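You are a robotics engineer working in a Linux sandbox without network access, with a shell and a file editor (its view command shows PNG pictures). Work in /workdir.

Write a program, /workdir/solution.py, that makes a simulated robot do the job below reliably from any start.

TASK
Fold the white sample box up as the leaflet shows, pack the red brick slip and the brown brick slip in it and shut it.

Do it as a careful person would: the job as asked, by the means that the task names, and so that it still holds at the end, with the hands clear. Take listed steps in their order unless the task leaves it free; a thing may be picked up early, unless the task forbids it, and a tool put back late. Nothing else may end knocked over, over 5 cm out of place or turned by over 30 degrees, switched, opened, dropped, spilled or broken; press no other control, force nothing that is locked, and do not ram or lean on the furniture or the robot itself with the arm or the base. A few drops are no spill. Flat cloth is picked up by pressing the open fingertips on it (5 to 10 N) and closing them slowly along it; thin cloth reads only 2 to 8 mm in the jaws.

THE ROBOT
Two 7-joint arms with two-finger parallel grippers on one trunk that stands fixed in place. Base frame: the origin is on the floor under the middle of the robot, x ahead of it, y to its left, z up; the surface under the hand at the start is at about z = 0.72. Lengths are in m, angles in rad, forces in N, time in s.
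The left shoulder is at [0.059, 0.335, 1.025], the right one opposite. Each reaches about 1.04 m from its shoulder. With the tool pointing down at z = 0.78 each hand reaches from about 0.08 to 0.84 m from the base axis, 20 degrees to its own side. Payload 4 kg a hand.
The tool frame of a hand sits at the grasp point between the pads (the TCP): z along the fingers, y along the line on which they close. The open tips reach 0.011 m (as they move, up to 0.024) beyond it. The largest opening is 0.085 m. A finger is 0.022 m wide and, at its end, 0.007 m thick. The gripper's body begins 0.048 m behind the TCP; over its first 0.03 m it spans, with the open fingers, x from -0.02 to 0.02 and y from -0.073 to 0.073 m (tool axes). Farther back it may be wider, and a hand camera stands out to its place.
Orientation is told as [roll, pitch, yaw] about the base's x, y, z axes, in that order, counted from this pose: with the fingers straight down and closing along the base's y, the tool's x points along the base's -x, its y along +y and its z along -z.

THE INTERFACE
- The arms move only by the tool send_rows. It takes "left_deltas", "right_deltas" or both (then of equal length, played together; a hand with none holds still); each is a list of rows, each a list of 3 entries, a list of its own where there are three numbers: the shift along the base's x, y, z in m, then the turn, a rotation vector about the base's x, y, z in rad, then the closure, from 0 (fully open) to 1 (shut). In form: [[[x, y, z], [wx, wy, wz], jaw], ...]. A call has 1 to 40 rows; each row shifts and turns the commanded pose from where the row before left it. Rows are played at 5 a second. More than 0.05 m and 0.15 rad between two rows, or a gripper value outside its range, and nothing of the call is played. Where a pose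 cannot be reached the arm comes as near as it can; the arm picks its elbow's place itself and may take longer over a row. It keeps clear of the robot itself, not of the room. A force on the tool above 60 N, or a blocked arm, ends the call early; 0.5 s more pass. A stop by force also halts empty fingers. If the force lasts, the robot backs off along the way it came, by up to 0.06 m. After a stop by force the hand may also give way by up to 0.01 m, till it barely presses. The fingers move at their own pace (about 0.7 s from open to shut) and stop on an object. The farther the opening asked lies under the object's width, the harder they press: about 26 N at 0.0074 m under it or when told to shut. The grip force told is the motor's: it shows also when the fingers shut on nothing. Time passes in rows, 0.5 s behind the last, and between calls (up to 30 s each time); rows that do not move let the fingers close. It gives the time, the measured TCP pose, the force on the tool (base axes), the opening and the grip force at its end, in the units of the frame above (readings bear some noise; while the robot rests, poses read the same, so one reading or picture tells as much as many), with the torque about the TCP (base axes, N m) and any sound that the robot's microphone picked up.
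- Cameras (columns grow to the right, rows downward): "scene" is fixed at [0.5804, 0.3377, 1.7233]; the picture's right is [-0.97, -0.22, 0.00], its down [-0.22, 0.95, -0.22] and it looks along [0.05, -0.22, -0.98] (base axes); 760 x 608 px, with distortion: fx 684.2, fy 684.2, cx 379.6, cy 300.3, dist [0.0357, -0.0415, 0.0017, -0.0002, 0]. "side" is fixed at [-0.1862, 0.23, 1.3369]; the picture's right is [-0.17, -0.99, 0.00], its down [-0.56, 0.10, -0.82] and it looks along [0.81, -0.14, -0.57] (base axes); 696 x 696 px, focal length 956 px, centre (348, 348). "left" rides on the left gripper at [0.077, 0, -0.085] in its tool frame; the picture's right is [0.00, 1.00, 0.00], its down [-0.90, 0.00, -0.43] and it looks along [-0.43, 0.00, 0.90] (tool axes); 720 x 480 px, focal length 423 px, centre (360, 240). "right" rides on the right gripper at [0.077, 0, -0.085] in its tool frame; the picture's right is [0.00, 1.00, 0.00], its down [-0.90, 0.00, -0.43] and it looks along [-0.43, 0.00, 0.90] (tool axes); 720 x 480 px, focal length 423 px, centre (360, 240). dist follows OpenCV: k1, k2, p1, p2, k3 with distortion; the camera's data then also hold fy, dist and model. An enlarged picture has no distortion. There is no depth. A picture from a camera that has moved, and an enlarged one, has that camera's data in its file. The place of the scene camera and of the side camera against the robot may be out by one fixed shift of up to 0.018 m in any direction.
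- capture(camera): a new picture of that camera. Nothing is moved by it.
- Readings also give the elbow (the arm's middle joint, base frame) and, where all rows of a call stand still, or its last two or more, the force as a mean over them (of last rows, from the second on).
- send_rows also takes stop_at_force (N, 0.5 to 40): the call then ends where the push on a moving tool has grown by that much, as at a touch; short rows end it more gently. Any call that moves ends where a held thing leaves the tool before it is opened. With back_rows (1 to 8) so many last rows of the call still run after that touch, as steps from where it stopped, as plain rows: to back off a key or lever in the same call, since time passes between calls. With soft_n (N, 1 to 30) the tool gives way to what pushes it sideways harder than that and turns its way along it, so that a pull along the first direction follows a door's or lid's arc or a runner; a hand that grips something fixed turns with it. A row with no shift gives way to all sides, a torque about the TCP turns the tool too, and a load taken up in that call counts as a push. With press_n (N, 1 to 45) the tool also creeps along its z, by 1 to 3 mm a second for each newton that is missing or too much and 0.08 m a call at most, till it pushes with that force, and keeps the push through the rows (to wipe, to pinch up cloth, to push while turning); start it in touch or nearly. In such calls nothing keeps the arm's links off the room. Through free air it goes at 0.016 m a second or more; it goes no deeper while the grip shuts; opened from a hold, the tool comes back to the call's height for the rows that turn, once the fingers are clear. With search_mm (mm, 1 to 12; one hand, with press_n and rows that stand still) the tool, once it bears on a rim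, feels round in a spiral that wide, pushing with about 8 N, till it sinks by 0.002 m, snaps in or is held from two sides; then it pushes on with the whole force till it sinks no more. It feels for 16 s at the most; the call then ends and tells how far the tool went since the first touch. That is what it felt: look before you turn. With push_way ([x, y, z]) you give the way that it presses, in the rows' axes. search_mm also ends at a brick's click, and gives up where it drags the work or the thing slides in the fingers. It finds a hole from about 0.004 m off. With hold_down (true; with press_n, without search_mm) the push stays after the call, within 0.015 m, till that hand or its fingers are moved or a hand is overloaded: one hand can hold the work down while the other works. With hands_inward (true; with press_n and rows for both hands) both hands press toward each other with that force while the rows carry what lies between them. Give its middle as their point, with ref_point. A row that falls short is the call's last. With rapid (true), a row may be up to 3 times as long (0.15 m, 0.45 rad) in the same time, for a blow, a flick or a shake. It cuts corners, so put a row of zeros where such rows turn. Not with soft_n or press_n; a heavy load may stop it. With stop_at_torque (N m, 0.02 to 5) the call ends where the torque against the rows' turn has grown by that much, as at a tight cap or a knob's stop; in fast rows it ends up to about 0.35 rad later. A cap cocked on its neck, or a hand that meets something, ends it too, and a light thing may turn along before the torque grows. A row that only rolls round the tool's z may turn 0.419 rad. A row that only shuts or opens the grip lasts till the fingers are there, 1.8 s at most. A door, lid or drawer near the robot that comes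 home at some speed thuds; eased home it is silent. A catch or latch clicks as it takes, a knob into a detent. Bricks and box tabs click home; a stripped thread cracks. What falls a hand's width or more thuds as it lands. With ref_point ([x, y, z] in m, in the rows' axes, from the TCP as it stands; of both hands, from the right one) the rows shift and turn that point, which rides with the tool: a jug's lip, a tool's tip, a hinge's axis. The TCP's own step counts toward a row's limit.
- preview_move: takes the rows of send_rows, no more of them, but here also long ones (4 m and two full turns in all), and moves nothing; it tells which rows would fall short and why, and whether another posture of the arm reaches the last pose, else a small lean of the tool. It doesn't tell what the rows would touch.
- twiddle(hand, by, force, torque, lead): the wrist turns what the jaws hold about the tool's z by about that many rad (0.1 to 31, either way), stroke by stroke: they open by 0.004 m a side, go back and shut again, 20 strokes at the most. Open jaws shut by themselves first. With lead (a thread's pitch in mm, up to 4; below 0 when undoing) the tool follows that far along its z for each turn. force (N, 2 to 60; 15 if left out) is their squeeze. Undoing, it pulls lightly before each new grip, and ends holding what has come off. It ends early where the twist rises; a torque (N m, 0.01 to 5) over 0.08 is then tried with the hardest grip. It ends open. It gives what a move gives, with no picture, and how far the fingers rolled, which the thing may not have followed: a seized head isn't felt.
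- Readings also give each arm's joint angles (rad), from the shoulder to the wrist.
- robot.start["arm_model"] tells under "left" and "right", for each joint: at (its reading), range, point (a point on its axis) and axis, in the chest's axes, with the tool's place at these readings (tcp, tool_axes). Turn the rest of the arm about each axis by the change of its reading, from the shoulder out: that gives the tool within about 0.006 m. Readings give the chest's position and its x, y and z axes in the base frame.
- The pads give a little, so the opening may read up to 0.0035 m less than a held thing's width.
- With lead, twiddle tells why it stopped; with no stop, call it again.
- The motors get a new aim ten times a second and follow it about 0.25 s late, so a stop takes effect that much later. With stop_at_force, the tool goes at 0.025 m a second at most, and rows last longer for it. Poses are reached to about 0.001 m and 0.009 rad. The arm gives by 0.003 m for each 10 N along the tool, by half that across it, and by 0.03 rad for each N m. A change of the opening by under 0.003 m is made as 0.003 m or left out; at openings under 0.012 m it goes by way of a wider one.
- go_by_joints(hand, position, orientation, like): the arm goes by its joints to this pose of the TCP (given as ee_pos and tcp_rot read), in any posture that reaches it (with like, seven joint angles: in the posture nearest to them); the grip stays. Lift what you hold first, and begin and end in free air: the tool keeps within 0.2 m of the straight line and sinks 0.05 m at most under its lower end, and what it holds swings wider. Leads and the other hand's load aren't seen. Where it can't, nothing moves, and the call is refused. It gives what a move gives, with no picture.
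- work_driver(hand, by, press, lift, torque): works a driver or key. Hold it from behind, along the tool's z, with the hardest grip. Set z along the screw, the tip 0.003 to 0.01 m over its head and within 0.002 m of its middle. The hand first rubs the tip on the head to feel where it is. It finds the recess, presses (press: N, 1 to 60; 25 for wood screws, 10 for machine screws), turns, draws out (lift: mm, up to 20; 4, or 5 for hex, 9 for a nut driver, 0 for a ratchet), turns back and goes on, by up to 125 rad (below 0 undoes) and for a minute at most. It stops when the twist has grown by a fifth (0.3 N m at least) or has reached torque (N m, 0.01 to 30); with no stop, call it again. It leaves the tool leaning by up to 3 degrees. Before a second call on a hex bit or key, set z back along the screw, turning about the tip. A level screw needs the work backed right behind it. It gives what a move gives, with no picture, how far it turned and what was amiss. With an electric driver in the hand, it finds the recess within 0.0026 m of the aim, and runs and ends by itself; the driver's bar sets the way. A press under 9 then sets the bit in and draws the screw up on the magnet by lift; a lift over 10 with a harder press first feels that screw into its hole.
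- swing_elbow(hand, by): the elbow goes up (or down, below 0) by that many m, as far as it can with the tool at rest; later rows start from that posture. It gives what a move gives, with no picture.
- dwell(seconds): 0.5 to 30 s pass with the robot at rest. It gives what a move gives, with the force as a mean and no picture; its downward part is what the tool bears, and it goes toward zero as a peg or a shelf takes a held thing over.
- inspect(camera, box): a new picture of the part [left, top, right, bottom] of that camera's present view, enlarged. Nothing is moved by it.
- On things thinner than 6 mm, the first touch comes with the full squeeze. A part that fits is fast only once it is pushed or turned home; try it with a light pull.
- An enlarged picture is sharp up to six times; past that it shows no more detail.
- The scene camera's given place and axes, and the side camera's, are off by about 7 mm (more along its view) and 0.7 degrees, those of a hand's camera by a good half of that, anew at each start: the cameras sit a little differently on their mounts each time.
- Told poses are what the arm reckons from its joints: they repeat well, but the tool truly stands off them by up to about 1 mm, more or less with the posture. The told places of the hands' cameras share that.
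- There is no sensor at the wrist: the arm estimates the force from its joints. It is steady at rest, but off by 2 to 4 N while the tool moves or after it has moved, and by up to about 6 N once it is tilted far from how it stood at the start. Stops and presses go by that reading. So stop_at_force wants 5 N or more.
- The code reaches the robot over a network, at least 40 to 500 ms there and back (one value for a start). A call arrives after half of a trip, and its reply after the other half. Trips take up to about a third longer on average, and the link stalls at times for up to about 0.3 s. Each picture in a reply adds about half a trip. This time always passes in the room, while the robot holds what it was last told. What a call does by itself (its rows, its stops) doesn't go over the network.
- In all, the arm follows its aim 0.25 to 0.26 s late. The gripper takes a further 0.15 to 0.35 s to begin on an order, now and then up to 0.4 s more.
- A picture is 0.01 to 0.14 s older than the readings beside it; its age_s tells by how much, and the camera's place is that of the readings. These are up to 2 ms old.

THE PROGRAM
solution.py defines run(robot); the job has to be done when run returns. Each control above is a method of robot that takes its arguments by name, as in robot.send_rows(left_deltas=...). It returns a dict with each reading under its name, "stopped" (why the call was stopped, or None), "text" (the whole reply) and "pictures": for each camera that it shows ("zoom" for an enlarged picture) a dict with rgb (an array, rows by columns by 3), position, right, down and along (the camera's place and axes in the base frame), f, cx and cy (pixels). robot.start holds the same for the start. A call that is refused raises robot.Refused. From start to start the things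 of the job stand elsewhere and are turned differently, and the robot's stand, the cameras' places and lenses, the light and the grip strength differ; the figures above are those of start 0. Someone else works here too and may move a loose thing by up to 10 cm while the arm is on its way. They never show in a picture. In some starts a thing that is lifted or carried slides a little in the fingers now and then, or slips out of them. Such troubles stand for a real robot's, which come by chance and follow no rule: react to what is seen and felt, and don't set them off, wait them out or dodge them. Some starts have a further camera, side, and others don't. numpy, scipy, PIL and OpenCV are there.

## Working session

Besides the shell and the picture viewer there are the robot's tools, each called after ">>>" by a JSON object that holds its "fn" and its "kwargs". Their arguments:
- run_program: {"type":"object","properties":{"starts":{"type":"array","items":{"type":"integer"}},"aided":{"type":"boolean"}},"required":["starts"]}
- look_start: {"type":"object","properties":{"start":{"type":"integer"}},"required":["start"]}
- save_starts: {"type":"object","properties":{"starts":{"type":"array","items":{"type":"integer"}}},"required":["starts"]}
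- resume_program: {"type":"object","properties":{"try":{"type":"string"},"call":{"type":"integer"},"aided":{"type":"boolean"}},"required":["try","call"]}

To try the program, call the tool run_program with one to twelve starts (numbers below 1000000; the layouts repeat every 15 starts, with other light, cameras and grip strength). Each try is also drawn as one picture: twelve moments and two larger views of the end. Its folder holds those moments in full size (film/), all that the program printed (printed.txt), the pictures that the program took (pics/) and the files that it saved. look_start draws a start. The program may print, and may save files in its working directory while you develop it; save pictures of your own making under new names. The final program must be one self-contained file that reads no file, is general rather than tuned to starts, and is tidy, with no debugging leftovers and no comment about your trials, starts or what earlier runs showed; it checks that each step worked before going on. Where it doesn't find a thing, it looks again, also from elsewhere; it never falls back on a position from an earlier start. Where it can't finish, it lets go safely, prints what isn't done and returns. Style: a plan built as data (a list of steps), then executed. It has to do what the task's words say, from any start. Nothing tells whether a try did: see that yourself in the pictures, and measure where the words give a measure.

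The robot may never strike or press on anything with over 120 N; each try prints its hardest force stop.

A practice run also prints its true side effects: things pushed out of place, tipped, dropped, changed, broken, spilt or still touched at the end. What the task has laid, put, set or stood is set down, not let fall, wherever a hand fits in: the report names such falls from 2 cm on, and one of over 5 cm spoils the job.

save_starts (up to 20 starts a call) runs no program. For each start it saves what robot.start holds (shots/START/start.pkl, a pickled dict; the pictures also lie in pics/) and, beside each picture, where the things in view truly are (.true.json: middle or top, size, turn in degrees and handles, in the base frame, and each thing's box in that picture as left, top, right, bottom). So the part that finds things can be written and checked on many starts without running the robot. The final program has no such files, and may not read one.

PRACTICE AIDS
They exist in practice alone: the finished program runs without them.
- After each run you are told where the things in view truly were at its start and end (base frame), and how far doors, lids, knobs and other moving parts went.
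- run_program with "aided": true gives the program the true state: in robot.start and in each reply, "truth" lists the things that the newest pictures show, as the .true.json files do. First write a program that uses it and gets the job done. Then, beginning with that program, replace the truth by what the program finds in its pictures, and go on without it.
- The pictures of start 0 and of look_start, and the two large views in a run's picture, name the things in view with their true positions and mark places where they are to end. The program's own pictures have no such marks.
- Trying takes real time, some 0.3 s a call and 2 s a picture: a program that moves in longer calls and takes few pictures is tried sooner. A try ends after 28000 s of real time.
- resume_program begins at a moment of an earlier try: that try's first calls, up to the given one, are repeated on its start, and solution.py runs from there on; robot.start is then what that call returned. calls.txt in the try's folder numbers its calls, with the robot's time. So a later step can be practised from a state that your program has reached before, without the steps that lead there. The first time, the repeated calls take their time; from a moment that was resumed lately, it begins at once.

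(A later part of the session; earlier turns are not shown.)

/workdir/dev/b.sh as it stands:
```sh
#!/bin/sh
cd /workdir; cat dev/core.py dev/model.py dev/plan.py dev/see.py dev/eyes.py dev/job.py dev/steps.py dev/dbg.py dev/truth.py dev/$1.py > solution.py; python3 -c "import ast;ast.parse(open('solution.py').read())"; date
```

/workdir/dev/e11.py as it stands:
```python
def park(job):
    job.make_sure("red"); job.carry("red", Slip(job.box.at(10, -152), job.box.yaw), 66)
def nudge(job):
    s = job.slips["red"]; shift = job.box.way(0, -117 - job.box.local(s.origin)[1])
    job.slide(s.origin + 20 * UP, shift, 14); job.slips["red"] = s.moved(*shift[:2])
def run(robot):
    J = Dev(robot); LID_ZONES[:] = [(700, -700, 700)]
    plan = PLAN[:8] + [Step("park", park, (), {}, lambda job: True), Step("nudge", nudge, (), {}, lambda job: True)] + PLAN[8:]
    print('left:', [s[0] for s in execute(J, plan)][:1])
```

>>> {"fn": "run_program", "kwargs": {"starts": [4245,4262], "aided": true}}

```text
start 4245: the program ran to its end; ended at 347 s after 163 calls; force stops 0; side effects: none; picture: runs/087_start4245/film.png
truly, at the start (base frame, m): white sample box middle [0.588, 0.101, 0.721], turned -33.0 degrees; red brick slip middle [0.321, 0.01, 0.73], turned -124.0 degrees; white sample box inside top [0.589, 0.103, 0.723], turned -33.0 degrees; brown brick slip middle [0.49, -0.16, 0.73], turned 125.0 degrees; white sample box left back ear middle [0.554, 0.234, 0.721], turned to 0.0 degrees (shut 90.0, open 0.0); white sample box left side middle [0.503, 0.156, 0.721], turned to 0.0 degrees (shut 90.0, open 0.0); white sample box left lid wing middle [0.612, 0.306, 0.721], turned to 0.0 degrees (shut 90.0, open 0.0); white sample box back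 wall middle [0.639, 0.18, 0.721], turned to -0.0 degrees (shut 90.0, open 0.0); white sample box left front ear middle [0.452, 0.076, 0.721], turned to 0.0 degrees (shut 90.0, open 0.0); white sample box inner wall middle [0.512, -0.016, 0.721], turned to 0.0 degrees (shut 90.0, open 0.0); white sample box right front ear middle [0.621, -0.033, 0.721], turned to 0.0 degrees (shut 90.0, open 0.0); white sample box wall top middle [0.525, 0.003, 0.721], turned to 0.0 degrees (shut 90.0, open 0.0); white sample box lid middle [0.687, 0.254, 0.721], turned to 0.0 degrees (shut 90.0, open 0.0); white sample box front wall middle [0.537, 0.022, 0.721], turned to -0.0 degrees (shut 90.0, open 0.0); white sample box right back ear middle [0.723, 0.124, 0.721], turned to 0.0 degrees (shut 90.0, open 0.0); white sample box right side middle [0.673, 0.046, 0.721], turned to 0.0 degrees (shut 90.0, open 0.0)
truly, at the end (base frame, m): white sample box middle [0.585, 0.103, 0.722], turned -35.0 degrees; red brick slip middle [0.51, -0.03, 0.73], turned 146.0 degrees; white sample box inside top [0.586, 0.104, 0.723], turned -35.0 degrees; brown brick slip middle [0.49, -0.16, 0.73], turned 125.0 degrees; white sample box wall top middle [0.544, 0.044, 0.76], turned to 92.3 degrees (shut 90.0, open 0.0); white sample box right front ear middle [0.592, 0.012, 0.741], turned to 89.5 degrees (shut 90.0, open 0.0); white sample box left back ear middle [0.577, 0.196, 0.741], turned to 86.0 degrees (shut 90.0, open 0.0); white sample box front wall middle [0.543, 0.041, 0.741], turned to 89.2 degrees (shut 90.0, open 0.0); white sample box inner wall middle [0.547, 0.047, 0.741], turned to 86.7 degrees (shut 90.0, open 0.0); white sample box right side middle [0.652, 0.056, 0.741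], turned to 89.7 degrees (shut 90.0, open 0.0); white sample box back wall middle [0.638, 0.18, 0.722], turned to -0.1 degrees (shut 90.0, open 0.0); white sample box lid middle [0.688, 0.253, 0.722], turned to 0.1 degrees (shut 90.0, open 0.0); white sample box left lid wing middle [0.614, 0.307, 0.722], turned to 0.1 degrees (shut 90.0, open 0.0); white sample box right back ear middle [0.675, 0.129, 0.741], turned to 84.8 degrees (shut 90.0, open 0.0); white sample box left front ear middle [0.497, 0.077, 0.741], turned to 89.5 degrees (shut 90.0, open 0.0); white sample box left side middle [0.518, 0.149, 0.741], turned to 89.7 degrees (shut 90.0, open 0.0)
truly, parts that move: white sample box left back ear turns from 90 (shut) to 0 (open) degrees: 0 at the start, -63.7 to 160.1 on the way, 86 at the end; white sample box left side turns from 90 (shut) to 0 (open) degrees: 0 at the start, 0 to 157.4 on the way, 89.7 at the end; white sample box left lid wing turns from 90 (shut) to 0 (open) degrees: 0 at the start, 0 to 0.1 on the way, 0.1 at the end; white sample box back wall turns from 90 (shut) to 0 (open) degrees: -0 at the start, -0.9 to 2.1 on the way, -0.1 at the end; white sample box left front ear turns from 90 (shut) to 0 (open) degrees: 0 at the start, -63.8 to 156.4 on the way, 89.5 at the end; white sample box inner wall turns from 90 (shut) to 0 (open) degrees: 0 at the start, 0 to 136.6 on the way, 86.7 at the end; white sample box right front ear turns from 90 (shut) to 0 (open) degrees: 0 at the start, -75.3 to 157 on the way, 89.5 at the end; white sample box wall top turns from 90 (shut) to 0 (open) degrees: 0 at the start, 0 to 94.2 on the way, 92.3 at the end
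UNEXPECTED Traceback (most recent call last):
  File "solution.py", line 2042, in traced
    try: action(*a)
         ~~~~~~^^^^
  File "solution.py", line 2061, in nudge
    s = job.slips["red"]; shift = job.box.way(0, -117 - job.box.local(s.origin)[1])
        ~~~~~~~~~^^^^^^^
KeyError: 'red'

nudge: 'red'
UNEXPECTED Traceback (most recent call last):
  File "solution.py", line 2042, in traced
    try: action(*a)
         ~~~~~~^^^^
  File "solution.py", line 2061, in nudge
    s = job.slips["red"]; shift = job.box.way(0, -117 - job.box.local(s.origin)[1])
        ~~~~~~~~~^^^^^^^
KeyError: 'red'

nudge: 'red'
UNEXPECTED Traceback (most recent call last):
  File "solution.py", line 2042, in traced
    try: action(*a)
         ~~~~~~^^^^
  File "solution.py", line 2061, in nudge
    s = job.slips["red"]; shift = job.box.way(0, -117 - job.box.local(s.origin)[1])
        ~~~~~~~~~^^^^^^^
KeyError: 'red'

nudge: 'red'
UNEXPECTED Traceback (most recent call last):
  File "solution.py", line 2042, in traced
    try: action(*a)
         ~~~~~~^^^^
  File "solution.py", line 2061, in nudge
    s = job.slips["red"]; shift = job.box.way(0, -117 - job.box.local(s.origin)[1])
        ~~~~~~~~~^^^^^^^
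KeyError: 'red'

nudge: 'red'
UNEXPECTED Traceback (most recent call last):
  File "solution.py", line 2042, in traced
    try: action(*a)
         ~~~~~~^^^^
  File "solution.py", line 2061, in nudge
    s = job.slips["red"]; shift = job.box.way(0, -117 - job.box.local(s.origin)[1])
        ~~~~~~~~~^^^^^^^
KeyError: 'red'

nudge: 'red'
left: ['nudge']

start 4262: the program ran to its end; ended at 400 s after 166 calls; force stops 0; side effects: none; picture: runs/087_start4262/film.png
truly, at the start (base frame, m): white sample box middle [0.596, 0.158, 0.721], turned -73.0 degrees; red brick slip middle [0.381, -0.023, 0.73], turned 143.0 degrees; white sample box inside top [0.598, 0.158, 0.723], turned -73.0 degrees; brown brick slip middle [0.522, -0.074, 0.73], turned 40.0 degrees; white sample box left side middle [0.566, 0.254, 0.721], turned to 0.0 degrees (shut 90.0, open 0.0); white sample box left front ear middle [0.475, 0.225, 0.721], turned to 0.0 degrees (shut 90.0, open 0.0); white sample box left back ear middle [0.654, 0.282, 0.721], turned to 0.0 degrees (shut 90.0, open 0.0); white sample box front wall middle [0.506, 0.129, 0.721], turned to -0.0 degrees (shut 90.0, open 0.0); white sample box back wall middle [0.685, 0.186, 0.721], turned to -0.0 degrees (shut 90.0, open 0.0); white sample box wall top middle [0.485, 0.123, 0.721], turned to 0.0 degrees (shut 90.0, open 0.0); white sample box left lid wing middle [0.745, 0.3, 0.721], turned to 0.0 degrees (shut 90.0, open 0.0); white sample box inner wall middle [0.463, 0.116, 0.721], turned to 0.0 degrees (shut 90.0, open 0.0); white sample box lid middle [0.77, 0.212, 0.721], turned to 0.0 degrees (shut 90.0, open 0.0); white sample box right front ear middle [0.536, 0.033, 0.721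], turned to 0.0 degrees (shut 90.0, open 0.0); white sample box right side middle [0.626, 0.061, 0.721], turned to 0.0 degrees (shut 90.0, open 0.0); white sample box right back ear middle [0.715, 0.089, 0.721], turned to 0.0 degrees (shut 90.0, open 0.0)
truly, at the end (base frame, m): white sample box middle [0.595, 0.162, 0.722], turned -73.0 degrees; red brick slip middle [0.455, 0.108, 0.73], turned 108.0 degrees; white sample box inside top [0.597, 0.162, 0.723], turned -73.0 degrees; brown brick slip middle [0.522, -0.074, 0.73], turned 40.0 degrees; white sample box wall top middle [0.527, 0.14, 0.761], turned to 89.7 degrees (shut 90.0, open 0.0); white sample box right front ear middle [0.545, 0.085, 0.741], turned to 89.5 degrees (shut 90.0, open 0.0); white sample box left back ear middle [0.646, 0.24, 0.741], turned to 86.3 degrees (shut 90.0, open 0.0); white sample box front wall middle [0.524, 0.139, 0.741], turned to 89.2 degrees (shut 90.0, open 0.0); white sample box left lid wing middle [0.744, 0.304, 0.722], turned to -0.0 degrees (shut 90.0, open 0.0); white sample box inner wall middle [0.531, 0.141, 0.741], turned to 89.3 degrees (shut 90.0, open 0.0); white sample box right side middle [0.62, 0.084, 0.741], turned to 89.3 degrees (shut 90.0, open 0.0); white sample box lid middle [0.769, 0.216, 0.722], turned to 0.1 degrees (shut 90.0, open 0.0); white sample box back wall middle [0.685, 0.19, 0.722], turned to -0.0 degrees (shut 90.0, open 0.0); white sample box left side middle [0.571, 0.239, 0.741], turned to 89.3 degrees (shut 90.0, open 0.0); white sample box left front ear middle [0.51, 0.195, 0.741], turned to 89.5 degrees (shut 90.0, open 0.0); white sample box right back ear middle [0.682, 0.126, 0.741], turned to 85.8 degrees (shut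 90.0, open 0.0)
truly, parts that move: white sample box left side turns from 90 (shut) to 0 (open) degrees: 0 at the start, 0 to 161 on the way, 89.3 at the end; white sample box left front ear turns from 90 (shut) to 0 (open) degrees: 0 at the start, -77 to 151.7 on the way, 89.5 at the end; white sample box left back ear turns from 90 (shut) to 0 (open) degrees: 0 at the start, -77 to 161.1 on the way, 86.3 at the end; white sample box front wall turns from 90 (shut) to 0 (open) degrees: -0 at the start, -0.1 to 92.3 on the way, 89.2 at the end; white sample box back wall turns from 90 (shut) to 0 (open) degrees: -0 at the start, -0.8 to 0.4 on the way, -0 at the end; white sample box wall top turns from 90 (shut) to 0 (open) degrees: 0 at the start, 0 to 91.1 on the way, 89.7 at the end; white sample box left lid wing turns from 90 (shut) to 0 (open) degrees: 0 at the start, 0 to 0 on the way, -0 at the end; white sample box inner wall turns from 90 (shut) to 0 (open) degrees: 0 at the start, 0 to 124.1 on the way, 89.3 at the end
UNEXPECTED Traceback (most recent call last):
  File "solution.py", line 2042, in traced
    try: action(*a)
         ~~~~~~^^^^
  File "solution.py", line 2061, in nudge
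    s = job.slips["red"]; shift = job.box.way(0, -117 - job.box.local(s.origin)[1])
        ~~~~~~~~~^^^^^^^
KeyError: 'red'

nudge: 'red'
UNEXPECTED Traceback (most recent call last):
  File "solution.py", line 2042, in traced
    try: action(*a)
         ~~~~~~^^^^
  File "solution.py", line 2061, in nudge
    s = job.slips["red"]; shift = job.box.way(0, -117 - job.box.local(s.origin)[1])
        ~~~~~~~~~^^^^^^^
KeyError: 'red'

nudge: 'red'
UNEXPECTED Traceback (most recent call last):
  File "solution.py", line 2042, in traced
    try: action(*a)
         ~~~~~~^^^^
  File "solution.py", line 2061, in nudge
    s = job.slips["red"]; shift = job.box.way(0, -117 - job.box.local(s.origin)[1])
        ~~~~~~~~~^^^^^^^
KeyError: 'red'

nudge: 'red'
UNEXPECTED Traceback (most recent call last):
  File "solution.py", line 2042, in traced
    try: action(*a)
         ~~~~~~^^^^
  File "solution.py", line 2061, in nudge
    s = job.slips["red"]; shift = job.box.way(0, -117 - job.box.local(s.origin)[1])
        ~~~~~~~~~^^^^^^^
KeyError: 'red'

nudge: 'red'
UNEXPECTED Traceback (most recent call last):
  File "solution.py", line 2042, in traced
    try: action(*a)
         ~~~~~~^^^^
  File "solution.py", line 2061, in nudge
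    s = job.slips["red"]; shift = job.box.way(0, -117 - job.box.local(s.origin)[1])
        ~~~~~~~~~^^^^^^^
KeyError: 'red'

nudge: 'red'
left: ['nudge']
```

```bash
cd /workdir; sed -i 's/job.carry("red", Slip(job.box.at(10, -152), job.box.yaw), 66)/g = Slip(job.box.at(10, -152), job.box.yaw); job.carry("red", g, 66); job.slips["red"] = g/' dev/e11.py; dev/b.sh e11; grep -c moves v/fz0.txt; grep '!!' v/fz0.txt | sort | uniq -c | head
```

```text
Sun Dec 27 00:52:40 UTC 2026
80
      2 !! crease the back wall: the hands find no room
      1 !! drew brown [-161,-84]
      1 !! fold the right back ear in: the hands find no room
      2 !! fold the right side up: the hands find no room
```

>>> {"fn": "run_program", "kwargs": {"starts": [4245,4262], "aided": true}}

```text
start 4245: the program ran to its end; ended at 607 s after 287 calls; force stops 0; side effects: none; picture: runs/088_start4245/film.png
truly, at the start (base frame, m): white sample box middle [0.588, 0.101, 0.721], turned -33.0 degrees; red brick slip middle [0.321, 0.01, 0.73], turned -124.0 degrees; white sample box inside top [0.589, 0.103, 0.723], turned -33.0 degrees; brown brick slip middle [0.49, -0.16, 0.73], turned 125.0 degrees; white sample box left back ear middle [0.554, 0.234, 0.721], turned to 0.0 degrees (shut 90.0, open 0.0); white sample box left side middle [0.503, 0.156, 0.721], turned to 0.0 degrees (shut 90.0, open 0.0); white sample box left lid wing middle [0.612, 0.306, 0.721], turned to 0.0 degrees (shut 90.0, open 0.0); white sample box back wall middle [0.639, 0.18, 0.721], turned to -0.0 degrees (shut 90.0, open 0.0); white sample box left front ear middle [0.452, 0.076, 0.721], turned to 0.0 degrees (shut 90.0, open 0.0); white sample box inner wall middle [0.512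, -0.016, 0.721], turned to 0.0 degrees (shut 90.0, open 0.0); white sample box right front ear middle [0.621, -0.033, 0.721], turned to 0.0 degrees (shut 90.0, open 0.0); white sample box wall top middle [0.525, 0.003, 0.721], turned to 0.0 degrees (shut 90.0, open 0.0); white sample box lid middle [0.687, 0.254, 0.721], turned to 0.0 degrees (shut 90.0, open 0.0); white sample box front wall middle [0.537, 0.022, 0.721], turned to -0.0 degrees (shut 90.0, open 0.0); white sample box right back ear middle [0.723, 0.124, 0.721], turned to 0.0 degrees (shut 90.0, open 0.0); white sample box right side middle [0.673, 0.046, 0.721], turned to 0.0 degrees (shut 90.0, open 0.0)
truly, at the end (base frame, m): white sample box middle [0.412, 0.017, 0.721], turned -60.0 degrees; red brick slip middle [0.395, 0.047, 0.733], turned -150.0 degrees; white sample box inside top [0.414, 0.018, 0.723], turned -60.0 degrees; brown brick slip middle [0.433, -0.01, 0.733], turned -149.0 degrees; white sample box left back ear middle [0.444, 0.104, 0.741], turned to 89.2 degrees (shut 90.0, open 0.0); white sample box right back ear middle [0.503, 0.001, 0.741], turned to 89.2 degrees (shut 90.0, open 0.0); white sample box right lid wing middle [0.454, -0.047, 0.745], turned to 91.9 degrees (shut 90.0, open 0.0); white sample box right side middle [0.453, -0.054, 0.741], turned to 89.6 degrees (shut 90.0, open 0.0); white sample box left lid wing middle [0.378, 0.086, 0.745], turned to 90.0 degrees (shut 90.0, open 0.0); white sample box back wall middle [0.477, 0.054, 0.741], turned to 86.8 degrees (shut 90.0, open 0.0); white sample box left side middle [0.371, 0.087, 0.741], turned to 89.6 degrees (shut 90.0, open 0.0); white sample box lid middle [0.418, 0.02, 0.76], turned to 93.6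 degrees (shut 90.0, open 0.0); white sample box right front ear middle [0.379, -0.068, 0.741], turned to 89.5 degrees (shut 90.0, open 0.0); white sample box wall top middle [0.35, -0.019, 0.761], turned to 89.0 degrees (shut 90.0, open 0.0); white sample box lid flap middle [0.358, -0.015, 0.744], turned to 85.6 degrees (shut 90.0, open 0.0); white sample box left front ear middle [0.322, 0.031, 0.741], turned to 89.5 degrees (shut 90.0, open 0.0)
truly, parts that move: white sample box left back ear turns from 90 (shut) to 0 (open) degrees: 0 at the start, -70.4 to 160 on the way, 89.2 at the end; white sample box left side turns from 90 (shut) to 0 (open) degrees: 0 at the start, 0 to 159.6 on the way, 89.6 at the end; white sample box left lid wing turns from 90 (shut) to 0 (open) degrees: 0 at the start, 0 to 172 on the way, 90 at the end; white sample box back wall turns from 90 (shut) to 0 (open) degrees: -0 at the start, -0.7 to 90.6 on the way, 86.8 at the end; white sample box left front ear turns from 90 (shut) to 0 (open) degrees: 0 at the start, -70.5 to 153.9 on the way, 89.5 at the end; white sample box inner wall turns from 90 (shut) to 0 (open) degrees: 0 at the start, 0 to 124.6 on the way, 90 at the end; white sample box right front ear turns from 90 (shut) to 0 (open) degrees: 0 at the start, -76.1 to 155 on the way, 89.5 at the end; white sample box wall top turns from 90 (shut) to 0 (open) degrees: 0 at the start, 0 to 94.2 on the way, 89 at the end
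left: []

start 4262: the program ran to its end; ended at 682 s after 280 calls; force stops 0; side effects: none; picture: runs/088_start4262/film.png
truly, at the start (base frame, m): white sample box middle [0.596, 0.158, 0.721], turned -73.0 degrees; red brick slip middle [0.381, -0.023, 0.73], turned 143.0 degrees; white sample box inside top [0.598, 0.158, 0.723], turned -73.0 degrees; brown brick slip middle [0.522, -0.074, 0.73], turned 40.0 degrees; white sample box left side middle [0.566, 0.254, 0.721], turned to 0.0 degrees (shut 90.0, open 0.0); white sample box left front ear middle [0.475, 0.225, 0.721], turned to 0.0 degrees (shut 90.0, open 0.0); white sample box left back ear middle [0.654, 0.282, 0.721], turned to 0.0 degrees (shut 90.0, open 0.0); white sample box front wall middle [0.506, 0.129, 0.721], turned to -0.0 degrees (shut 90.0, open 0.0); white sample box back wall middle [0.685, 0.186, 0.721], turned to -0.0 degrees (shut 90.0, open 0.0); white sample box wall top middle [0.485, 0.123, 0.721], turned to 0.0 degrees (shut 90.0, open 0.0); white sample box left lid wing middle [0.745, 0.3, 0.721], turned to 0.0 degrees (shut 90.0, open 0.0); white sample box inner wall middle [0.463, 0.116, 0.721], turned to 0.0 degrees (shut 90.0, open 0.0); white sample box lid middle [0.77, 0.212, 0.721], turned to 0.0 degrees (shut 90.0, open 0.0); white sample box right front ear middle [0.536, 0.033, 0.721], turned to 0.0 degrees (shut 90.0, open 0.0); white sample box right side middle [0.626, 0.061, 0.721], turned to 0.0 degrees (shut 90.0, open 0.0); white sample box right back ear middle [0.715, 0.089, 0.721], turned to 0.0 degrees (shut 90.0, open 0.0)
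truly, at the end (base frame, m): white sample box middle [0.411, 0.068, 0.721], turned -73.0 degrees; red brick slip middle [0.403, 0.102, 0.733], turned 17.0 degrees; white sample box inside top [0.412, 0.068, 0.723], turned -73.0 degrees; brown brick slip middle [0.427, 0.038, 0.733], turned 19.0 degrees; white sample box wall top middle [0.343, 0.047, 0.761], turned to 86.1 degrees (shut 90.0, open 0.0); white sample box right front ear middle [0.359, -0.008, 0.741], turned to 89.5 degrees (shut 90.0, open 0.0); white sample box left back ear middle [0.462, 0.145, 0.741], turned to 89.8 degrees (shut 90.0, open 0.0); white sample box right lid wing middle [0.435, -0.005, 0.743], turned to 92.0 degrees (shut 90.0, open 0.0); white sample box right side middle [0.434, -0.011, 0.741], turned to 89.2 degrees (shut 90.0, open 0.0); white sample box inner wall middle [0.346, 0.049, 0.742], turned to 92.8 degrees (shut 90.0, open 0.0); white sample box front wall middle [0.34, 0.046, 0.741], turned to 89.2 degrees (shut 90.0, open 0.0); white sample box lid flap middle [0.35, 0.049, 0.74], turned to 88.5 degrees (shut 90.0, open 0.0); white sample box lid middle [0.415, 0.069, 0.758], turned to 91.8 degrees (shut 90.0, open 0.0); white sample box left lid wing middle [0.391, 0.142, 0.743], turned to 90.7 degrees (shut 90.0, open 0.0); white sample box left side middle [0.387, 0.146, 0.741], turned to 89.2 degrees (shut 90.0, open 0.0); white sample box back wall middle [0.482, 0.089, 0.741], turned to 90.4 degrees (shut 90.0, open 0.0)
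truly, parts that move: white sample box left side turns from 90 (shut) to 0 (open) degrees: 0 at the start, 0 to 161 on the way, 89.2 at the end; white sample box left front ear turns from 90 (shut) to 0 (open) degrees: 0 at the start, -77.1 to 149.9 on the way, 89.5 at the end; white sample box left back ear turns from 90 (shut) to 0 (open) degrees: 0 at the start, -77 to 163.3 on the way, 89.8 at the end; white sample box front wall turns from 90 (shut) to 0 (open) degrees: -0 at the start, -0.1 to 91.4 on the way, 89.2 at the end; white sample box back wall turns from 90 (shut) to 0 (open) degrees: -0 at the start, -0.7 to 90.6 on the way, 90.4 at the end; white sample box wall top turns from 90 (shut) to 0 (open) degrees: 0 at the start, 0 to 90.3 on the way, 86.1 at the end; white sample box left lid wing turns from 90 (shut) to 0 (open) degrees: 0 at the start, 0 to 172 on the way, 90.7 at the end; white sample box inner wall turns from 90 (shut) to 0 (open) degrees: 0 at the start, 0 to 127.3 on the way, 92.8 at the end
left: []
```

```bash
cd /workdir; cat dev/f.sh; ls dev; wc -l dev/{head,core,model,plan,see,eyes,job,steps}.py
```

```text
#!/bin/sh
cd /workdir; cat dev/head.py dev/core.py dev/model.py dev/plan.py dev/see.py dev/eyes.py dev/job.py dev/steps.py > solution.py; python3 -c "import solution"; wc solution.py; date
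b.sh
c1.py
c2.py
c3.py
c4.py
c5.py
c6.py
c7.py
c8.py
c9.py
core.py
core_063.bak
core_066.bak
core_069.bak
core_072.bak
core_084.bak
core_085.bak
dbg.py
drop.py
e1.py
e10.py
e11.py
e2.py
e3.py
e4.py
e5.py
e6.py
e7.py
e8.py
e9.py
ed.py
el.py
el2.py
er.py
ex.py
eyes.py
eyes_056.bak
eyes_060.bak
eyes_063.bak
eyes_066.bak
eyes_069.bak
eyes_072.bak
eyes_084.bak
eyes_085.bak
f.sh
fake.py
final_073.py
final_082.py
fitc.py
fuzz.py
fuzzb.py
geo.py
head.py
job.py
job_054.bak
job_056.bak
job_060.bak
job_063.bak
job_066.bak
job_069.bak
job_072.bak
job_084.bak
job_085.bak
job_iwcrease.bak
job_wtcrease.bak
lib0.py
m.py
maps.py
mk.py
model.py
model_054.bak
model_066.bak
model_069.bak
model_072.bak
model_084.bak
model_085.bak
off.py
plan.py
plan_066.bak
plan_069.bak
plan_072.bak
plan_084.bak
plan_085.bak
poses.pkl
pr.py
reg.py
rp.py
see.py
see_056.bak
see_060.bak
see_063.bak
see_066.bak
see_069.bak
see_072.bak
see_084.bak
see_085.bak
sheet.py
soldev.py
steps.py
steps_063.bak
steps_066.bak
steps_069.bak
steps_072.bak
steps_084.bak
steps_085.bak
sv.py
sw.py
sw2.py
t1.py
t2.py
top.py
truth.py
vis.py
     6 dev/head.py
   241 dev/core.py
   190 dev/model.py
    78 dev/plan.py
   359 dev/see.py
   302 dev/eyes.py
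   691 dev/job.py
    96 dev/steps.py
  1963 total
```

```bash
cd /workdir; dev/f.sh; grep -n '.\{121,\}' solution.py; cp solution.py dev/final_089.py; cat dev/head.py; python3 -m pyflakes solution.py 2>/dev/null | head; sed -n 1,520p solution.py
```

```text
  1963  13054 102032 solution.py
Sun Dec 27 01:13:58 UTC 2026
"""Folds the white sample box, packs the two brick slips in it and shuts it.

The box is a model of hinged panels that is fitted to the cameras' pictures. For each fold one hand
holds the box down while the other bends a panel; PLAN, at the end, lists the steps and their checks.
Lengths are in mm, angles in degrees and forces in N.
"""
"""Folds the white sample box, packs the two brick slips in it and shuts it.

The box is a model of hinged panels that is fitted to the cameras' pictures. For each fold one hand
holds the box down while the other bends a panel; PLAN, at the end, lists the steps and their checks.
Lengths are in mm, angles in degrees and forces in N.
"""
import collections
import copy
import functools
import itertools
import re

import numpy as np
import cv2
from scipy.optimize import least_squares
from scipy.spatial.transform import Rotation

HANDS = ("left", "right")
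UP = np.array([0.0, 0.0, 1.0])


class Failed(Exception):
    """A step did not work out."""


def other(hand):
    return HANDS[hand == "left"]


def side_of(hand):
    return 1 if hand == "left" else -1


def vec(*values):
    return np.array(values, float)


def unit(v):
    return v / np.maximum(np.linalg.norm(v, axis=-1, keepdims=True), 1e-9)


def heading(degrees):
    a = np.radians(degrees)
    return np.stack([np.cos(a), np.sin(a), np.zeros_like(a)], -1)


def turn(axis, degrees):
    return cv2.Rodrigues(np.asarray(axis, float) * np.radians(degrees))[0]


def wrap(degrees):
    return (degrees + 180.0) % 360.0 - 180.0


# ---------------------------------------------------------------- the hand
# A pose is [x, y, z, lean x, lean y, yaw, gap]: the point between the ends of the fingers, the way
# in which the hand leans from there, the side on which its camera stands, and the jaws' opening.

OPEN = 85.0
FINGER_WIDTH, FINGER_THICKNESS = 22.0, 7.0
JOINT_STIFFNESS = vec(875, 875, 875, 875, 330, 330, 330)


def finger_length(gap):
    """How far the fingers end beyond the TCP; they swing on links as they open."""
    return np.sqrt(57.15 ** 2 - (np.asarray(gap) / 2 - 4.9) ** 2) * 0.964 - 31.3


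def tool_axes(pose):
    pose = np.asarray(pose, float)
    flat = pose.reshape(-1, 7)
    x = heading(flat[:, 5])
    upright = np.stack([x, np.cross(-UP, x), np.broadcast_to(-UP, x.shape)], -1)
    lean = np.radians(np.stack([-flat[:, 4], flat[:, 3], 0 * flat[:, 3]], -1))
    return (Rotation.from_rotvec(lean).as_matrix() @ upright).reshape(pose.shape[:-1] + (3, 3))


def pose_of(point, axes, near, gap):
    """The pose with these tool axes whose yaw is the nearest to a given one."""
    lean = unit(-axes[:2, 2]) * np.degrees(np.arccos(np.clip(-axes[2, 2], -1, 1)))
    x = Rotation.from_rotvec(np.radians([lean[1], -lean[0], 0])).apply(axes[:, 0])
    return np.r_[point, lean, near + wrap(np.degrees(np.arctan2(x[1], x[0])) - near), gap]


def swung(pose, centre, rotation):
    return pose_of(centre + rotation @ (pose[:3] - centre), rotation @ tool_axes(pose), pose[5], pose[6])


def tcp_of(pose):
    return pose[..., :3] - tool_axes(pose)[..., 2] * finger_length(pose[..., 6:7])


def tip_corners(pose):
    """Corners of the end of the shut fingers, from the pose's point."""
    corners = vec(*[(i * FINGER_WIDTH / 2, j * FINGER_THICKNESS, 0) for i in (-1, 1) for j in (-1, 1)])
    return corners @ tool_axes(pose).T


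def flattest_edge(pose, across):
    """The ends, in order along a way, of that lower edge of the shut fingers which runs that way most nearly level."""
    corners = tip_corners(pose)
    low = corners[:, 2].argmin()
    edge = max(corners[[low ^ 1, low ^ 2]] - corners[low], key=lambda edge: abs(edge @ across) / (edge[2] + 0.5))
    return sorted([corners[low], corners[low] + edge], key=lambda end: end @ across)


def placed(pose, point):
    return np.r_[point, pose[3:]]


def shifted(pose, by):
    return placed(pose, pose[:3] + by)


def gapped(pose, gap):
    return np.r_[pose[:6], gap]


def jaws_only(pose, gap):
    """The hand stays where it is; a row that does no more than this waits for the fingers."""
    return gapped(shifted(pose, tool_axes(pose)[:, 2] * (finger_length(gap) - finger_length(pose[6]))), gap)


class Arms:
    """Moves the hands along lists of poses and keeps what they last read."""

    def __init__(self, robot):
        self.robot = robot
        self.reply = robot.start
        self.aim, self.clicks = {}, 0
        self.settle(*HANDS)

    def pose(self, hand):
        axes = Rotation.from_euler("xyz", self.reply[hand + "_tcp_rot"]).as_matrix() @ np.diag([-1.0, 1.0, -1.0])
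        tcp = 1000 * vec(*self.reply[hand + "_ee_pos"])
        gap = self.aim[hand][6] if hand in self.aim else min(self.width(hand), OPEN)
        roll = np.degrees(self.reply[hand + "_joint angles"][6])
        near = self.aim[hand][5] if hand in self.aim else (-roll if hand == "left" else roll)
        return pose_of(tcp + axes[:, 2] * finger_length(gap), axes, near, gap)

    def force(self, hand):
        return vec(*self.reply[hand + "_contact_force"])

    def width(self, hand):
        return 1000 * self.reply[hand + "_width"]

    def give(self, hand):
        """How far the finger ends yield to a force on them, in mm per N."""
        model = self.robot.start["arm_model"][hand]
        points, axes = np.array(model["point"] + [model["tcp"]]), unit(np.array(model["axis"]))
        for i, change in enumerate(vec(*self.reply[hand + "_joint angles"]) - model["at"]):
            rotation = turn(axes[i], np.degrees(change))
            points[i + 1:] = (points[i + 1:] - points[i]) @ rotation.T + points[i]
            axes[i + 1:] = axes[i + 1:] @ rotation.T
        along = tool_axes(self.aim[hand])[:, 2]
        levers = np.cross(axes, points[7] + along * finger_length(0) / 1000 - points[:7])
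        return 1000 * levers.T @ (levers / JOINT_STIFFNESS[:, None]) + 0.25 * np.outer(along, along)

    def settle(self, *hands):
        """Counts further moves from where the hands stand."""
        for hand in hands:
            self.aim[hand] = self.pose(hand)

    @staticmethod
    def samples(start, ways, step):
        """The poses at the rows' ends; both hands come to their next goals together."""
        poses = {hand: [start[hand]] for hand in ways}
        for goals in zip(*ways.values()):
            legs = [(poses[hand][-1], goal) for hand, goal in zip(ways, goals)]
            length = max(np.linalg.norm(tcp_of(b) - tcp_of(a)) for a, b in legs)
            angle = max(np.linalg.norm((b - a)[3:5]) + abs(b[5] - a[5]) for a, b in legs)
            count = int(np.ceil(max(length / step, angle / 8.3, 1e-3)))
            for hand, (a, b) in zip(ways, legs):
                poses[hand] += [a + (b - a) * (i + 1) / count for i in range(count)]
        return {hand: np.array(p) for hand, p in poses.items()}

    @staticmethod
    def rows(poses):
        axes = tool_axes(poses)
        shifts = np.diff(tcp_of(poses), axis=0) / 1000
        turns = Rotation.from_matrix(axes[1:] @ axes[:-1].transpose(0, 2, 1)).as_rotvec()
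        jaws = np.clip(1 - poses[1:, 6] / OPEN, 0, 1)
        return [[s.tolist(), t.tolist(), float(j)] for s, t, j in zip(shifts, turns, jaws)]

    def move(self, ways, step=40.0, insist=3, **options):
        """Plays the ways of one hand or both, to their ends or to a touch that was asked for.

        insist: how often to go on where card has only slipped along between the jaws.
        """
        poses = self.samples(self.aim, ways, step)
        count = max(len(p) for p in poses.values())
        for first in range(0, count - 1, 40):
            part = {hand: p[first:first + 41] for hand, p in poses.items()}
            self.reply = self.robot.send_rows(**{h + "_deltas": self.rows(p) for h, p in part.items()}, **options)
            self.aim.update({hand: p[-1] for hand, p in part.items()})
            self.clicks += self.reply["text"].count("click")
            stop = self.reply["stopped"] or ""
            if stop or "as far as the arm can" in self.reply["text"]:
                aim, row = dict(self.aim), re.search(r"row (\d+)", stop)
                self.settle(*(HANDS if stop else ways))
                if "stop_at_force" in options:
                    return
                if not insist or "left the tool" not in stop:
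                    raise Failed(stop or "a hand could not get there")
                done = min(first + int(row.group(1)) if row else first + 40, count - 1)
                rest = {h: list(poses[h][done:]) if h in poses else [aim[h]] * (count - done) for h in HANDS}
                return self.move(rest, step * 1.01, insist - 1, **options)

    def straighten(self, hand):
        """Takes the arm of an upright hand by its joints to the posture with the elbow on top."""
        line = self.aim[hand][:3] - SHOULDERS[hand]
        side, ahead = side_of(hand), np.degrees(np.arctan2(line[1], line[0]))
        like = np.radians([-side * ahead, 30, 0, 70, 0, 80, side * (ahead - self.aim[hand][5])])
        self.reply = self.robot.go_by_joints(hand=hand, position=list(self.reply[hand + "_ee_pos"]),
                                             orientation=list(self.reply[hand + "_tcp_rot"]), like=like.tolist())
        self.settle(hand)

    def raise_elbows(self, hands):
        """Swings elbows that have drifted to the side back on top, where the plans take them to be."""
        for hand in hands:
            top = posture(hand, self.pose(hand))[0][-1]
            if np.linalg.norm(1000 * vec(*self.reply[hand + "_elbow"]) - top) > 65:
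                self.reply = self.robot.swing_elbow(hand=hand, by=0.15)

    def lower(self, hand, pose):
        """Lowers a hand to a pose, or till it bears on something; gives by how much it stays above the pose."""
        for _ in range(2):
            self.move({hand: [pose]}, step=5, stop_at_force=11)
            if self.pose(hand)[2] < pose[2] + 6:
                break
        return self.pose(hand)[2] - pose[2]

    def balls(self, camera):
        """Centres and radii of balls that cover what a camera may see of the hands and arms as they stand."""
        balls = []
        for hand in HANDS:
            pose = self.pose(hand)
            centres = posture(hand, pose)[0][:len(BALLS)]
            if hand == camera:
                fingers = np.c_[centres, BALLS[:, 3] + 3][:2 * len(FINGER_BALLS)]
                balls += [fingers, (fingers[2:] + fingers[:-2]) / 2,
                          fingers[:2] + np.r_[tool_axes(pose) @ (6, 0, 8), -5]]
                continue
            elbow = 1000 * vec(*self.reply[hand + "_elbow"])
            arm = np.vstack([np.linspace(centres[WRIST_BALL], elbow, 7), np.linspace(elbow, SHOULDERS[hand], 9)])
            balls += [np.c_[centres, BALLS[:, 3] + 4], np.c_[arm, [62] * len(arm)]]
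        return np.vstack(balls)


# ---------------------------------------------------------------- the things
# The box's frame: origin on the table under the middle of the floor, y toward the lid, x to the right.
# Each panel: its parent, the way out from its hinge, the hinge's distance that way, its flat outline.

TABLE = 720.0
CARD = 3.0
CREASE = 250.0
SLIPS = ("red", "brown")


def mirrored(outline):
    return [(-x, y) for x, y in reversed(outline)]


def symmetric(half):
    return half + mirrored(half)


SIDE = [(81.5, -70.6), (121, -70.6), (121, 70.6), (81.5, 70.6)]
FRONT_EAR = [(84.5, -70.6), (84.5, -120), (109.5, -120), (119, -99.5), (119, -70.6)]
BACK_EAR = [(84.5, 70.6), (119, 70.6), (119, 95.5), (109, 116.2), (84.5, 116.2)]
WING = [(77.2, 118.5), (84, 120.4), (93, 128), (101.4, 140), (107.3, 152), (107.3, 232.3), (77.2, 243.8)]
PANELS = {
    "floor": (None, None, None, symmetric([(81.5, -74), (81.5, 74)])),
    "right side": ("floor", (1, 0), 81.5, SIDE),
    "left side": ("floor", (-1, 0), 81.5, mirrored(SIDE)),
    "right front ear": ("right side", (0, -1), 70.6, FRONT_EAR),
    "left front ear": ("left side", (0, -1), 70.6, mirrored(FRONT_EAR)),
    "right back ear": ("right side", (0, 1), 70.6, BACK_EAR),
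    "left back ear": ("left side", (0, 1), 70.6, mirrored(BACK_EAR)),
    "front wall": ("floor", (0, -1), 74.0, symmetric([(83.5, -113.3), (83.5, -74)])),
    "wall top": ("front wall", (0, -1), 113.3, symmetric([(79, -120), (79, -113.3)])),
    "inner wall": ("wall top", (0, -1), 120.0,
                   symmetric([(28, -156.5), (30, -159.5), (59, -159.5), (61, -156.5), (76, -156.5), (79, -120)])),
    "back wall": ("floor", (0, 1), 74.0, symmetric([(81.5, 74), (81.5, 113.2)])),
    "lid": ("back wall", (0, 1), 113.2, symmetric([(77.2, 113.2), (77.2, 251.2)])),
    "right lid wing": ("lid", (1, 0), 77.2, WING),
    "left lid wing": ("lid", (-1, 0), 77.2, mirrored(WING)),
    "lid flap": ("lid", (0, 1), 251.2, symmetric([(71, 251.2), (60, 281)])),
}


def along_outline(outline, spacing):
    """Points spread along a closed outline, and the outward normals there."""
    corners = np.array(outline, float)
    points, normals = [], []
    for a, b in zip(corners, np.roll(corners, -1, 0)):
        count = max(int(np.linalg.norm(b - a) / spacing + 0.5), 1)
        points += [a + (b - a) * (i + 0.5) / count for i in range(count)]
        normals += [unit(vec(b[1] - a[1], a[0] - b[0]))] * count
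    return np.array(points), np.array(normals)


@functools.lru_cache(None)
def rim(outline, thickness):
    """Points along the edges of both faces of a slab, and the way that the edge runs at each."""
    points, normals = along_outline(outline, 7)
    return (np.vstack([np.c_[points, [face * thickness / 2] * len(points)] for face in (-1, 1)]),
            np.tile(np.cross(UP, np.c_[normals, [0] * len(points)]), (2, 1)))


@functools.lru_cache(None)
def bounds(outline, thickness):
    """The outward normals of the planes that bound a slab, and how far out they lie."""
    corners = cv2.convexHull(np.float32(outline))[:, 0]
    normals = (np.roll(corners, -1, 0) - corners)[:, ::-1] * (1, -1)
    limits = np.r_[(normals * corners).sum(1), thickness / 2, thickness / 2]
    return np.vstack([np.pad(normals, ((0, 0), (0, 1))), UP, -UP]), limits


@functools.lru_cache(None)
def blank():
    """The flat box short of its cut edges, in cells of a quarter of a millimetre around the middle one."""
    cells = np.zeros((2401, 2401), np.uint8)
    for *_, outline in PANELS.values():
        cv2.fillPoly(cells, [np.int32(4 * np.array(outline) + 1200.5)], 1)
    return cv2.erode(cells, np.ones((3, 3))) > 0


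class Thing:
    """Something made of slabs, each a rotation, a shift, a flat outline and a thickness."""
    JOINTS = ()

    def __init__(self, origin, yaw, angles=None):
        self.origin, self.yaw = np.array(origin, float), float(yaw)
        self.angles = {**dict.fromkeys(self.JOINTS, 0.0), **(angles or {})}

    def folded(self, angles):
        return type(self)(self.origin, self.yaw, {**self.angles, **angles})

    def moved(self, x, y, yaw=0.0):
        thing = copy.copy(self)
        thing.origin, thing.yaw = self.origin + (x, y, 0), self.yaw + yaw
        return thing

    def way(self, x, y, z=0.0):
        return turn(UP, self.yaw) @ vec(x, y, z)

    def at(self, x, y, z=0.0):
        return self.origin + self.way(x, y, z)

    def local(self, points):
        return (points - self.origin) @ turn(UP, self.yaw)

    def plain(self, flat):
        return True

    def solids(self):
        """The corners of each slab."""
        return [np.array([(x, y, z) for x, y in outline for z in (-thickness / 2, thickness / 2)]) @ rotation.T + shift
                for rotation, shift, outline, thickness in self.slabs()]

    def edges(self):
        """Points along the upper edges of all slabs."""
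        return np.vstack([along_outline(outline, 14)[0] @ rotation[:, :2].T + shift + UP * thickness / 2
                          for rotation, shift, outline, thickness in self.slabs()])

    def standing(self):
        points = self.edges()
        return points[points[:, 2] > TABLE + 9.5]


class Slip(Thing):
    """Its origin lies under its middle, as low as its lowest corner."""
    LENGTH, WIDTH, HEIGHT = 92.0, 50.0, 20.0
    JOINTS = ("pitch", "roll")

    def slabs(self):
        rotation = turn(UP, self.yaw) @ turn((0, 1, 0), self.angles["pitch"]) @ turn((1, 0, 0), self.angles["roll"])
        middle = self.origin + UP * (abs(rotation[2]) @ (self.LENGTH, self.WIDTH, self.HEIGHT)) / 2
        outline = symmetric([(self.LENGTH / 2, -self.WIDTH / 2), (self.LENGTH / 2, self.WIDTH / 2)])
        return [(rotation, middle, outline, self.HEIGHT)]

    def face(self):
        """The way that its upper face looks."""
        normal = self.slabs()[0][0][:, 2]
        return normal * np.copysign(1, normal[2])


class Leaflet(Thing):
    """Its origin is the middle of its foot; it faces along its -y and leans back."""
    WIDTH, SLOPE, LEAN = 420.0, 293.0, 25.0

    def slabs(self):
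        rotation = turn(UP, self.yaw) @ turn((1, 0, 0), 90 - self.LEAN)
        return [(rotation, self.origin, symmetric([(self.WIDTH / 2, 0), (self.WIDTH / 2, self.SLOPE)]), 1.0)]

    def distance(self, points):
        """From its face and from all that is behind it."""
        x, up, ahead = np.moveaxis((points - self.origin) @ self.slabs()[0][0], -1, 0)
        return np.linalg.norm(np.maximum([abs(x) - self.WIDTH / 2, up - self.SLOPE, ahead], 0), axis=0)


class Box(Thing):
    """Where the box lies and how far each panel is folded."""
    JOINTS = tuple(PANELS)

    def plain(self, flat):
        x, y = np.int32(np.clip(4 * flat + 1200.5, 0, 2400)).T
        return blank()[y, x]

    @staticmethod
    def family(names):
        """The numbers of these panels and of all that hang on them."""
        names = set(names)
        for name, (parent, *_) in PANELS.items():
            names |= {name} if parent in names else set()
        return [i for i, name in enumerate(PANELS) if name in names]

    def frames(self):
        """For each panel the rotation and shift that take its flat points (z = 0 in mid-card) into the room."""
        frames = {"floor": (turn(UP, self.yaw), self.origin + UP * CARD / 2)}
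        for name, (parent, out, distance, _) in PANELS.items():
            if parent:
                rotation, shift = frames[parent]
                hinge, fold = vec(*out, 0) * distance, turn((out[1], -out[0], 0), self.angles[name])
                frames[name] = rotation @ fold, shift + rotation @ (hinge - fold @ hinge)
        return frames

    def on(self, name, points, height=0.0):
        rotation, shift = self.frames()[name]
        return np.asarray(points, float) @ rotation[:, :2].T + rotation[:, 2] * height + shift

    def outline(self, name):
        return self.on(name, along_outline(PANELS[name][3], 14)[0])

    def slabs(self):
        return [(*frame, PANELS[name][3], CARD) for name, frame in self.frames().items()]


# ---------------------------------------------------------------- room for the arms
# Balls that cover a hand, as x, y, z from the TCP and radius; those off the middle in y move with the jaws.

SHOULDERS = {"left": vec(59, 335, 1025), "right": vec(59, -335, 1025)}
UPPER_ARM, FOREARM, WRIST = 421.0, 314.0, 309.5
FINGER_BALLS = [(0, 4, 12, 12), (0, 6, -6, 13), (0, 16, -26, 17), (0, 34, -44, 17), (0, 48, -62, 17)]
BODY_BALLS = [(0, 0, -62, 30), (0, 0, -95, 44), (0, 0, -135, 46), (0, 0, -180, 48), (0, 0, -225, 48), (0, 0, -268, 50),
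              (0, 0, -310, 54), (80, 0, -90, 27), (55, 0, -108, 18), (56, 26, -165, 26), (56, -26, -165, 26),
              (-50, 0, -105, 22), (-50, 0, -125, 22)]
BALLS = np.array([(x, s * y, z, r) for x, y, z, r in FINGER_BALLS for s in (1, -1)] + BODY_BALLS, float)
SPREAD = np.array([s * k for k in (0.5, 0.5, 0.45, 0.28, 0.12) for s in (1, -1)] + [0] * len(BODY_BALLS))
WRIST_BALL = 2 * len(FINGER_BALLS) + 6
RADII = np.r_[BALLS[:, 3], [50] * 4]


def posture(hand, poses):
    """For each pose: the centres of the balls that cover hand and forearm, and the arm's ease there (below 0: none).

    An arm lacks ease near the ends of its joints, and where the upper arm stands upright or the wrist is straight.
    """
    axes, tcp = tool_axes(poses), tcp_of(poses)
    along = axes[..., 2]
    wrist = tcp - WRIST * along
    line = wrist - SHOULDERS[hand]
    span = np.linalg.norm(line, axis=-1, keepdims=True)
    ahead = np.clip((span ** 2 + UPPER_ARM ** 2 - FOREARM ** 2) / (2 * span), 0, UPPER_ARM)
    rise = unit(UP - unit(line) * unit(line)[..., 2:])
    elbow = SHOULDERS[hand] + unit(line) * ahead + rise * np.sqrt(UPPER_ARM ** 2 - ahead ** 2)
    forearm, knuckle = unit(wrist - elbow), np.cross(unit(line), rise)
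    hinge = np.cross(along, forearm)
    pitch = (hinge * knuckle).sum(-1, keepdims=True)
    bend = np.degrees(np.arctan2(pitch[..., 0], (forearm * along).sum(-1)))
    hinge = hinge * np.sign(pitch) + 0.25 * knuckle
    roll = np.degrees(np.arctan2((hinge * axes[..., 0]).sum(-1), (hinge * axes[..., 1]).sum(-1)))
    twist = poses[..., 5] - np.degrees(np.arctan2(line[..., 1], line[..., 0]))
    stoop = np.degrees(np.arccos(unit(line)[..., 2]) - np.arccos(ahead[..., 0] / UPPER_ARM))
    limits = [(712 - span[..., 0]) / 2, span[..., 0] - 330, 104 - bend, 158 - abs(roll),
              165 - abs(twist), 1.5 * (stoop - 6)]
    ease = np.min(limits + [np.maximum(bend / 1.4, 0.1)], 0)
    local = BALLS[:, :3] + SPREAD[:, None] * vec(0, 1, 0) * poses[..., None, 6:7]
    balls = tcp[..., None, :] + np.einsum("...ij,...kj->...ki", axes, local)
    arm = wrist[..., None, :] + (elbow - wrist)[..., None, :] * vec(0.2, 0.45, 0.7, 1)[:, None]
    return np.concatenate([balls, arm], -2), ease


def distances(a, b):
    """Between all points of a and all of b, over their last but one axes."""
    squares = (a * a).sum(-1)[..., :, None] + (b * b).sum(-1)[..., None, :] - 2 * a @ np.swapaxes(b, -1, -2)
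    return np.sqrt(np.maximum(squares, 0))


def room_between(balls, others):
    return (distances(balls, others) - RADII[:, None] - RADII).min((-1, -2))


def room_from(points, balls, skip=0):
    if not len(points):
        return np.full(balls.shape[:-2], 999.0)
    return (distances(balls[..., skip:, :], points).min(-1) - RADII[skip:]).min(-1)


def in_sight(poses, points):
    """For each pose: the share of the points that the hand's camera has in its picture, clear of the fingers."""
    x, y, z = np.moveaxis((points - tcp_of(poses)[:, None]) @ tool_axes(poses) - (77, 0, -85), -1, 0)
    right, down = abs(y / (0.9 * z - 0.43 * x)), (-0.9 * x - 0.43 * z) / (0.9 * z - 0.43 * x)
    return ((right < 0.8) & (-0.53 < down) & (down < np.where(right > 0.22, 0.25, 0.04))).mean(1)


def stances(leans, yaws, gap=0.0):
    """Poses without a place, for all leans and all yaws and their full turns."""
    yaws = [wrap(yaw) + more for yaw in yaws for more in (-360, 0, 360) if abs(wrap(yaw) + more) < 215]
    return np.array([(0, 0, 0, lean[0], lean[1], yaw, gap) for lean in leans for yaw in yaws], float)


def leans_around(sizes, count=12):
    return [size * heading(a) for size in sizes for a in (np.arange(count) * 360.0 / count if size else [0.0])]


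# ---------------------------------------------------------------- seeing

class Camera:
```

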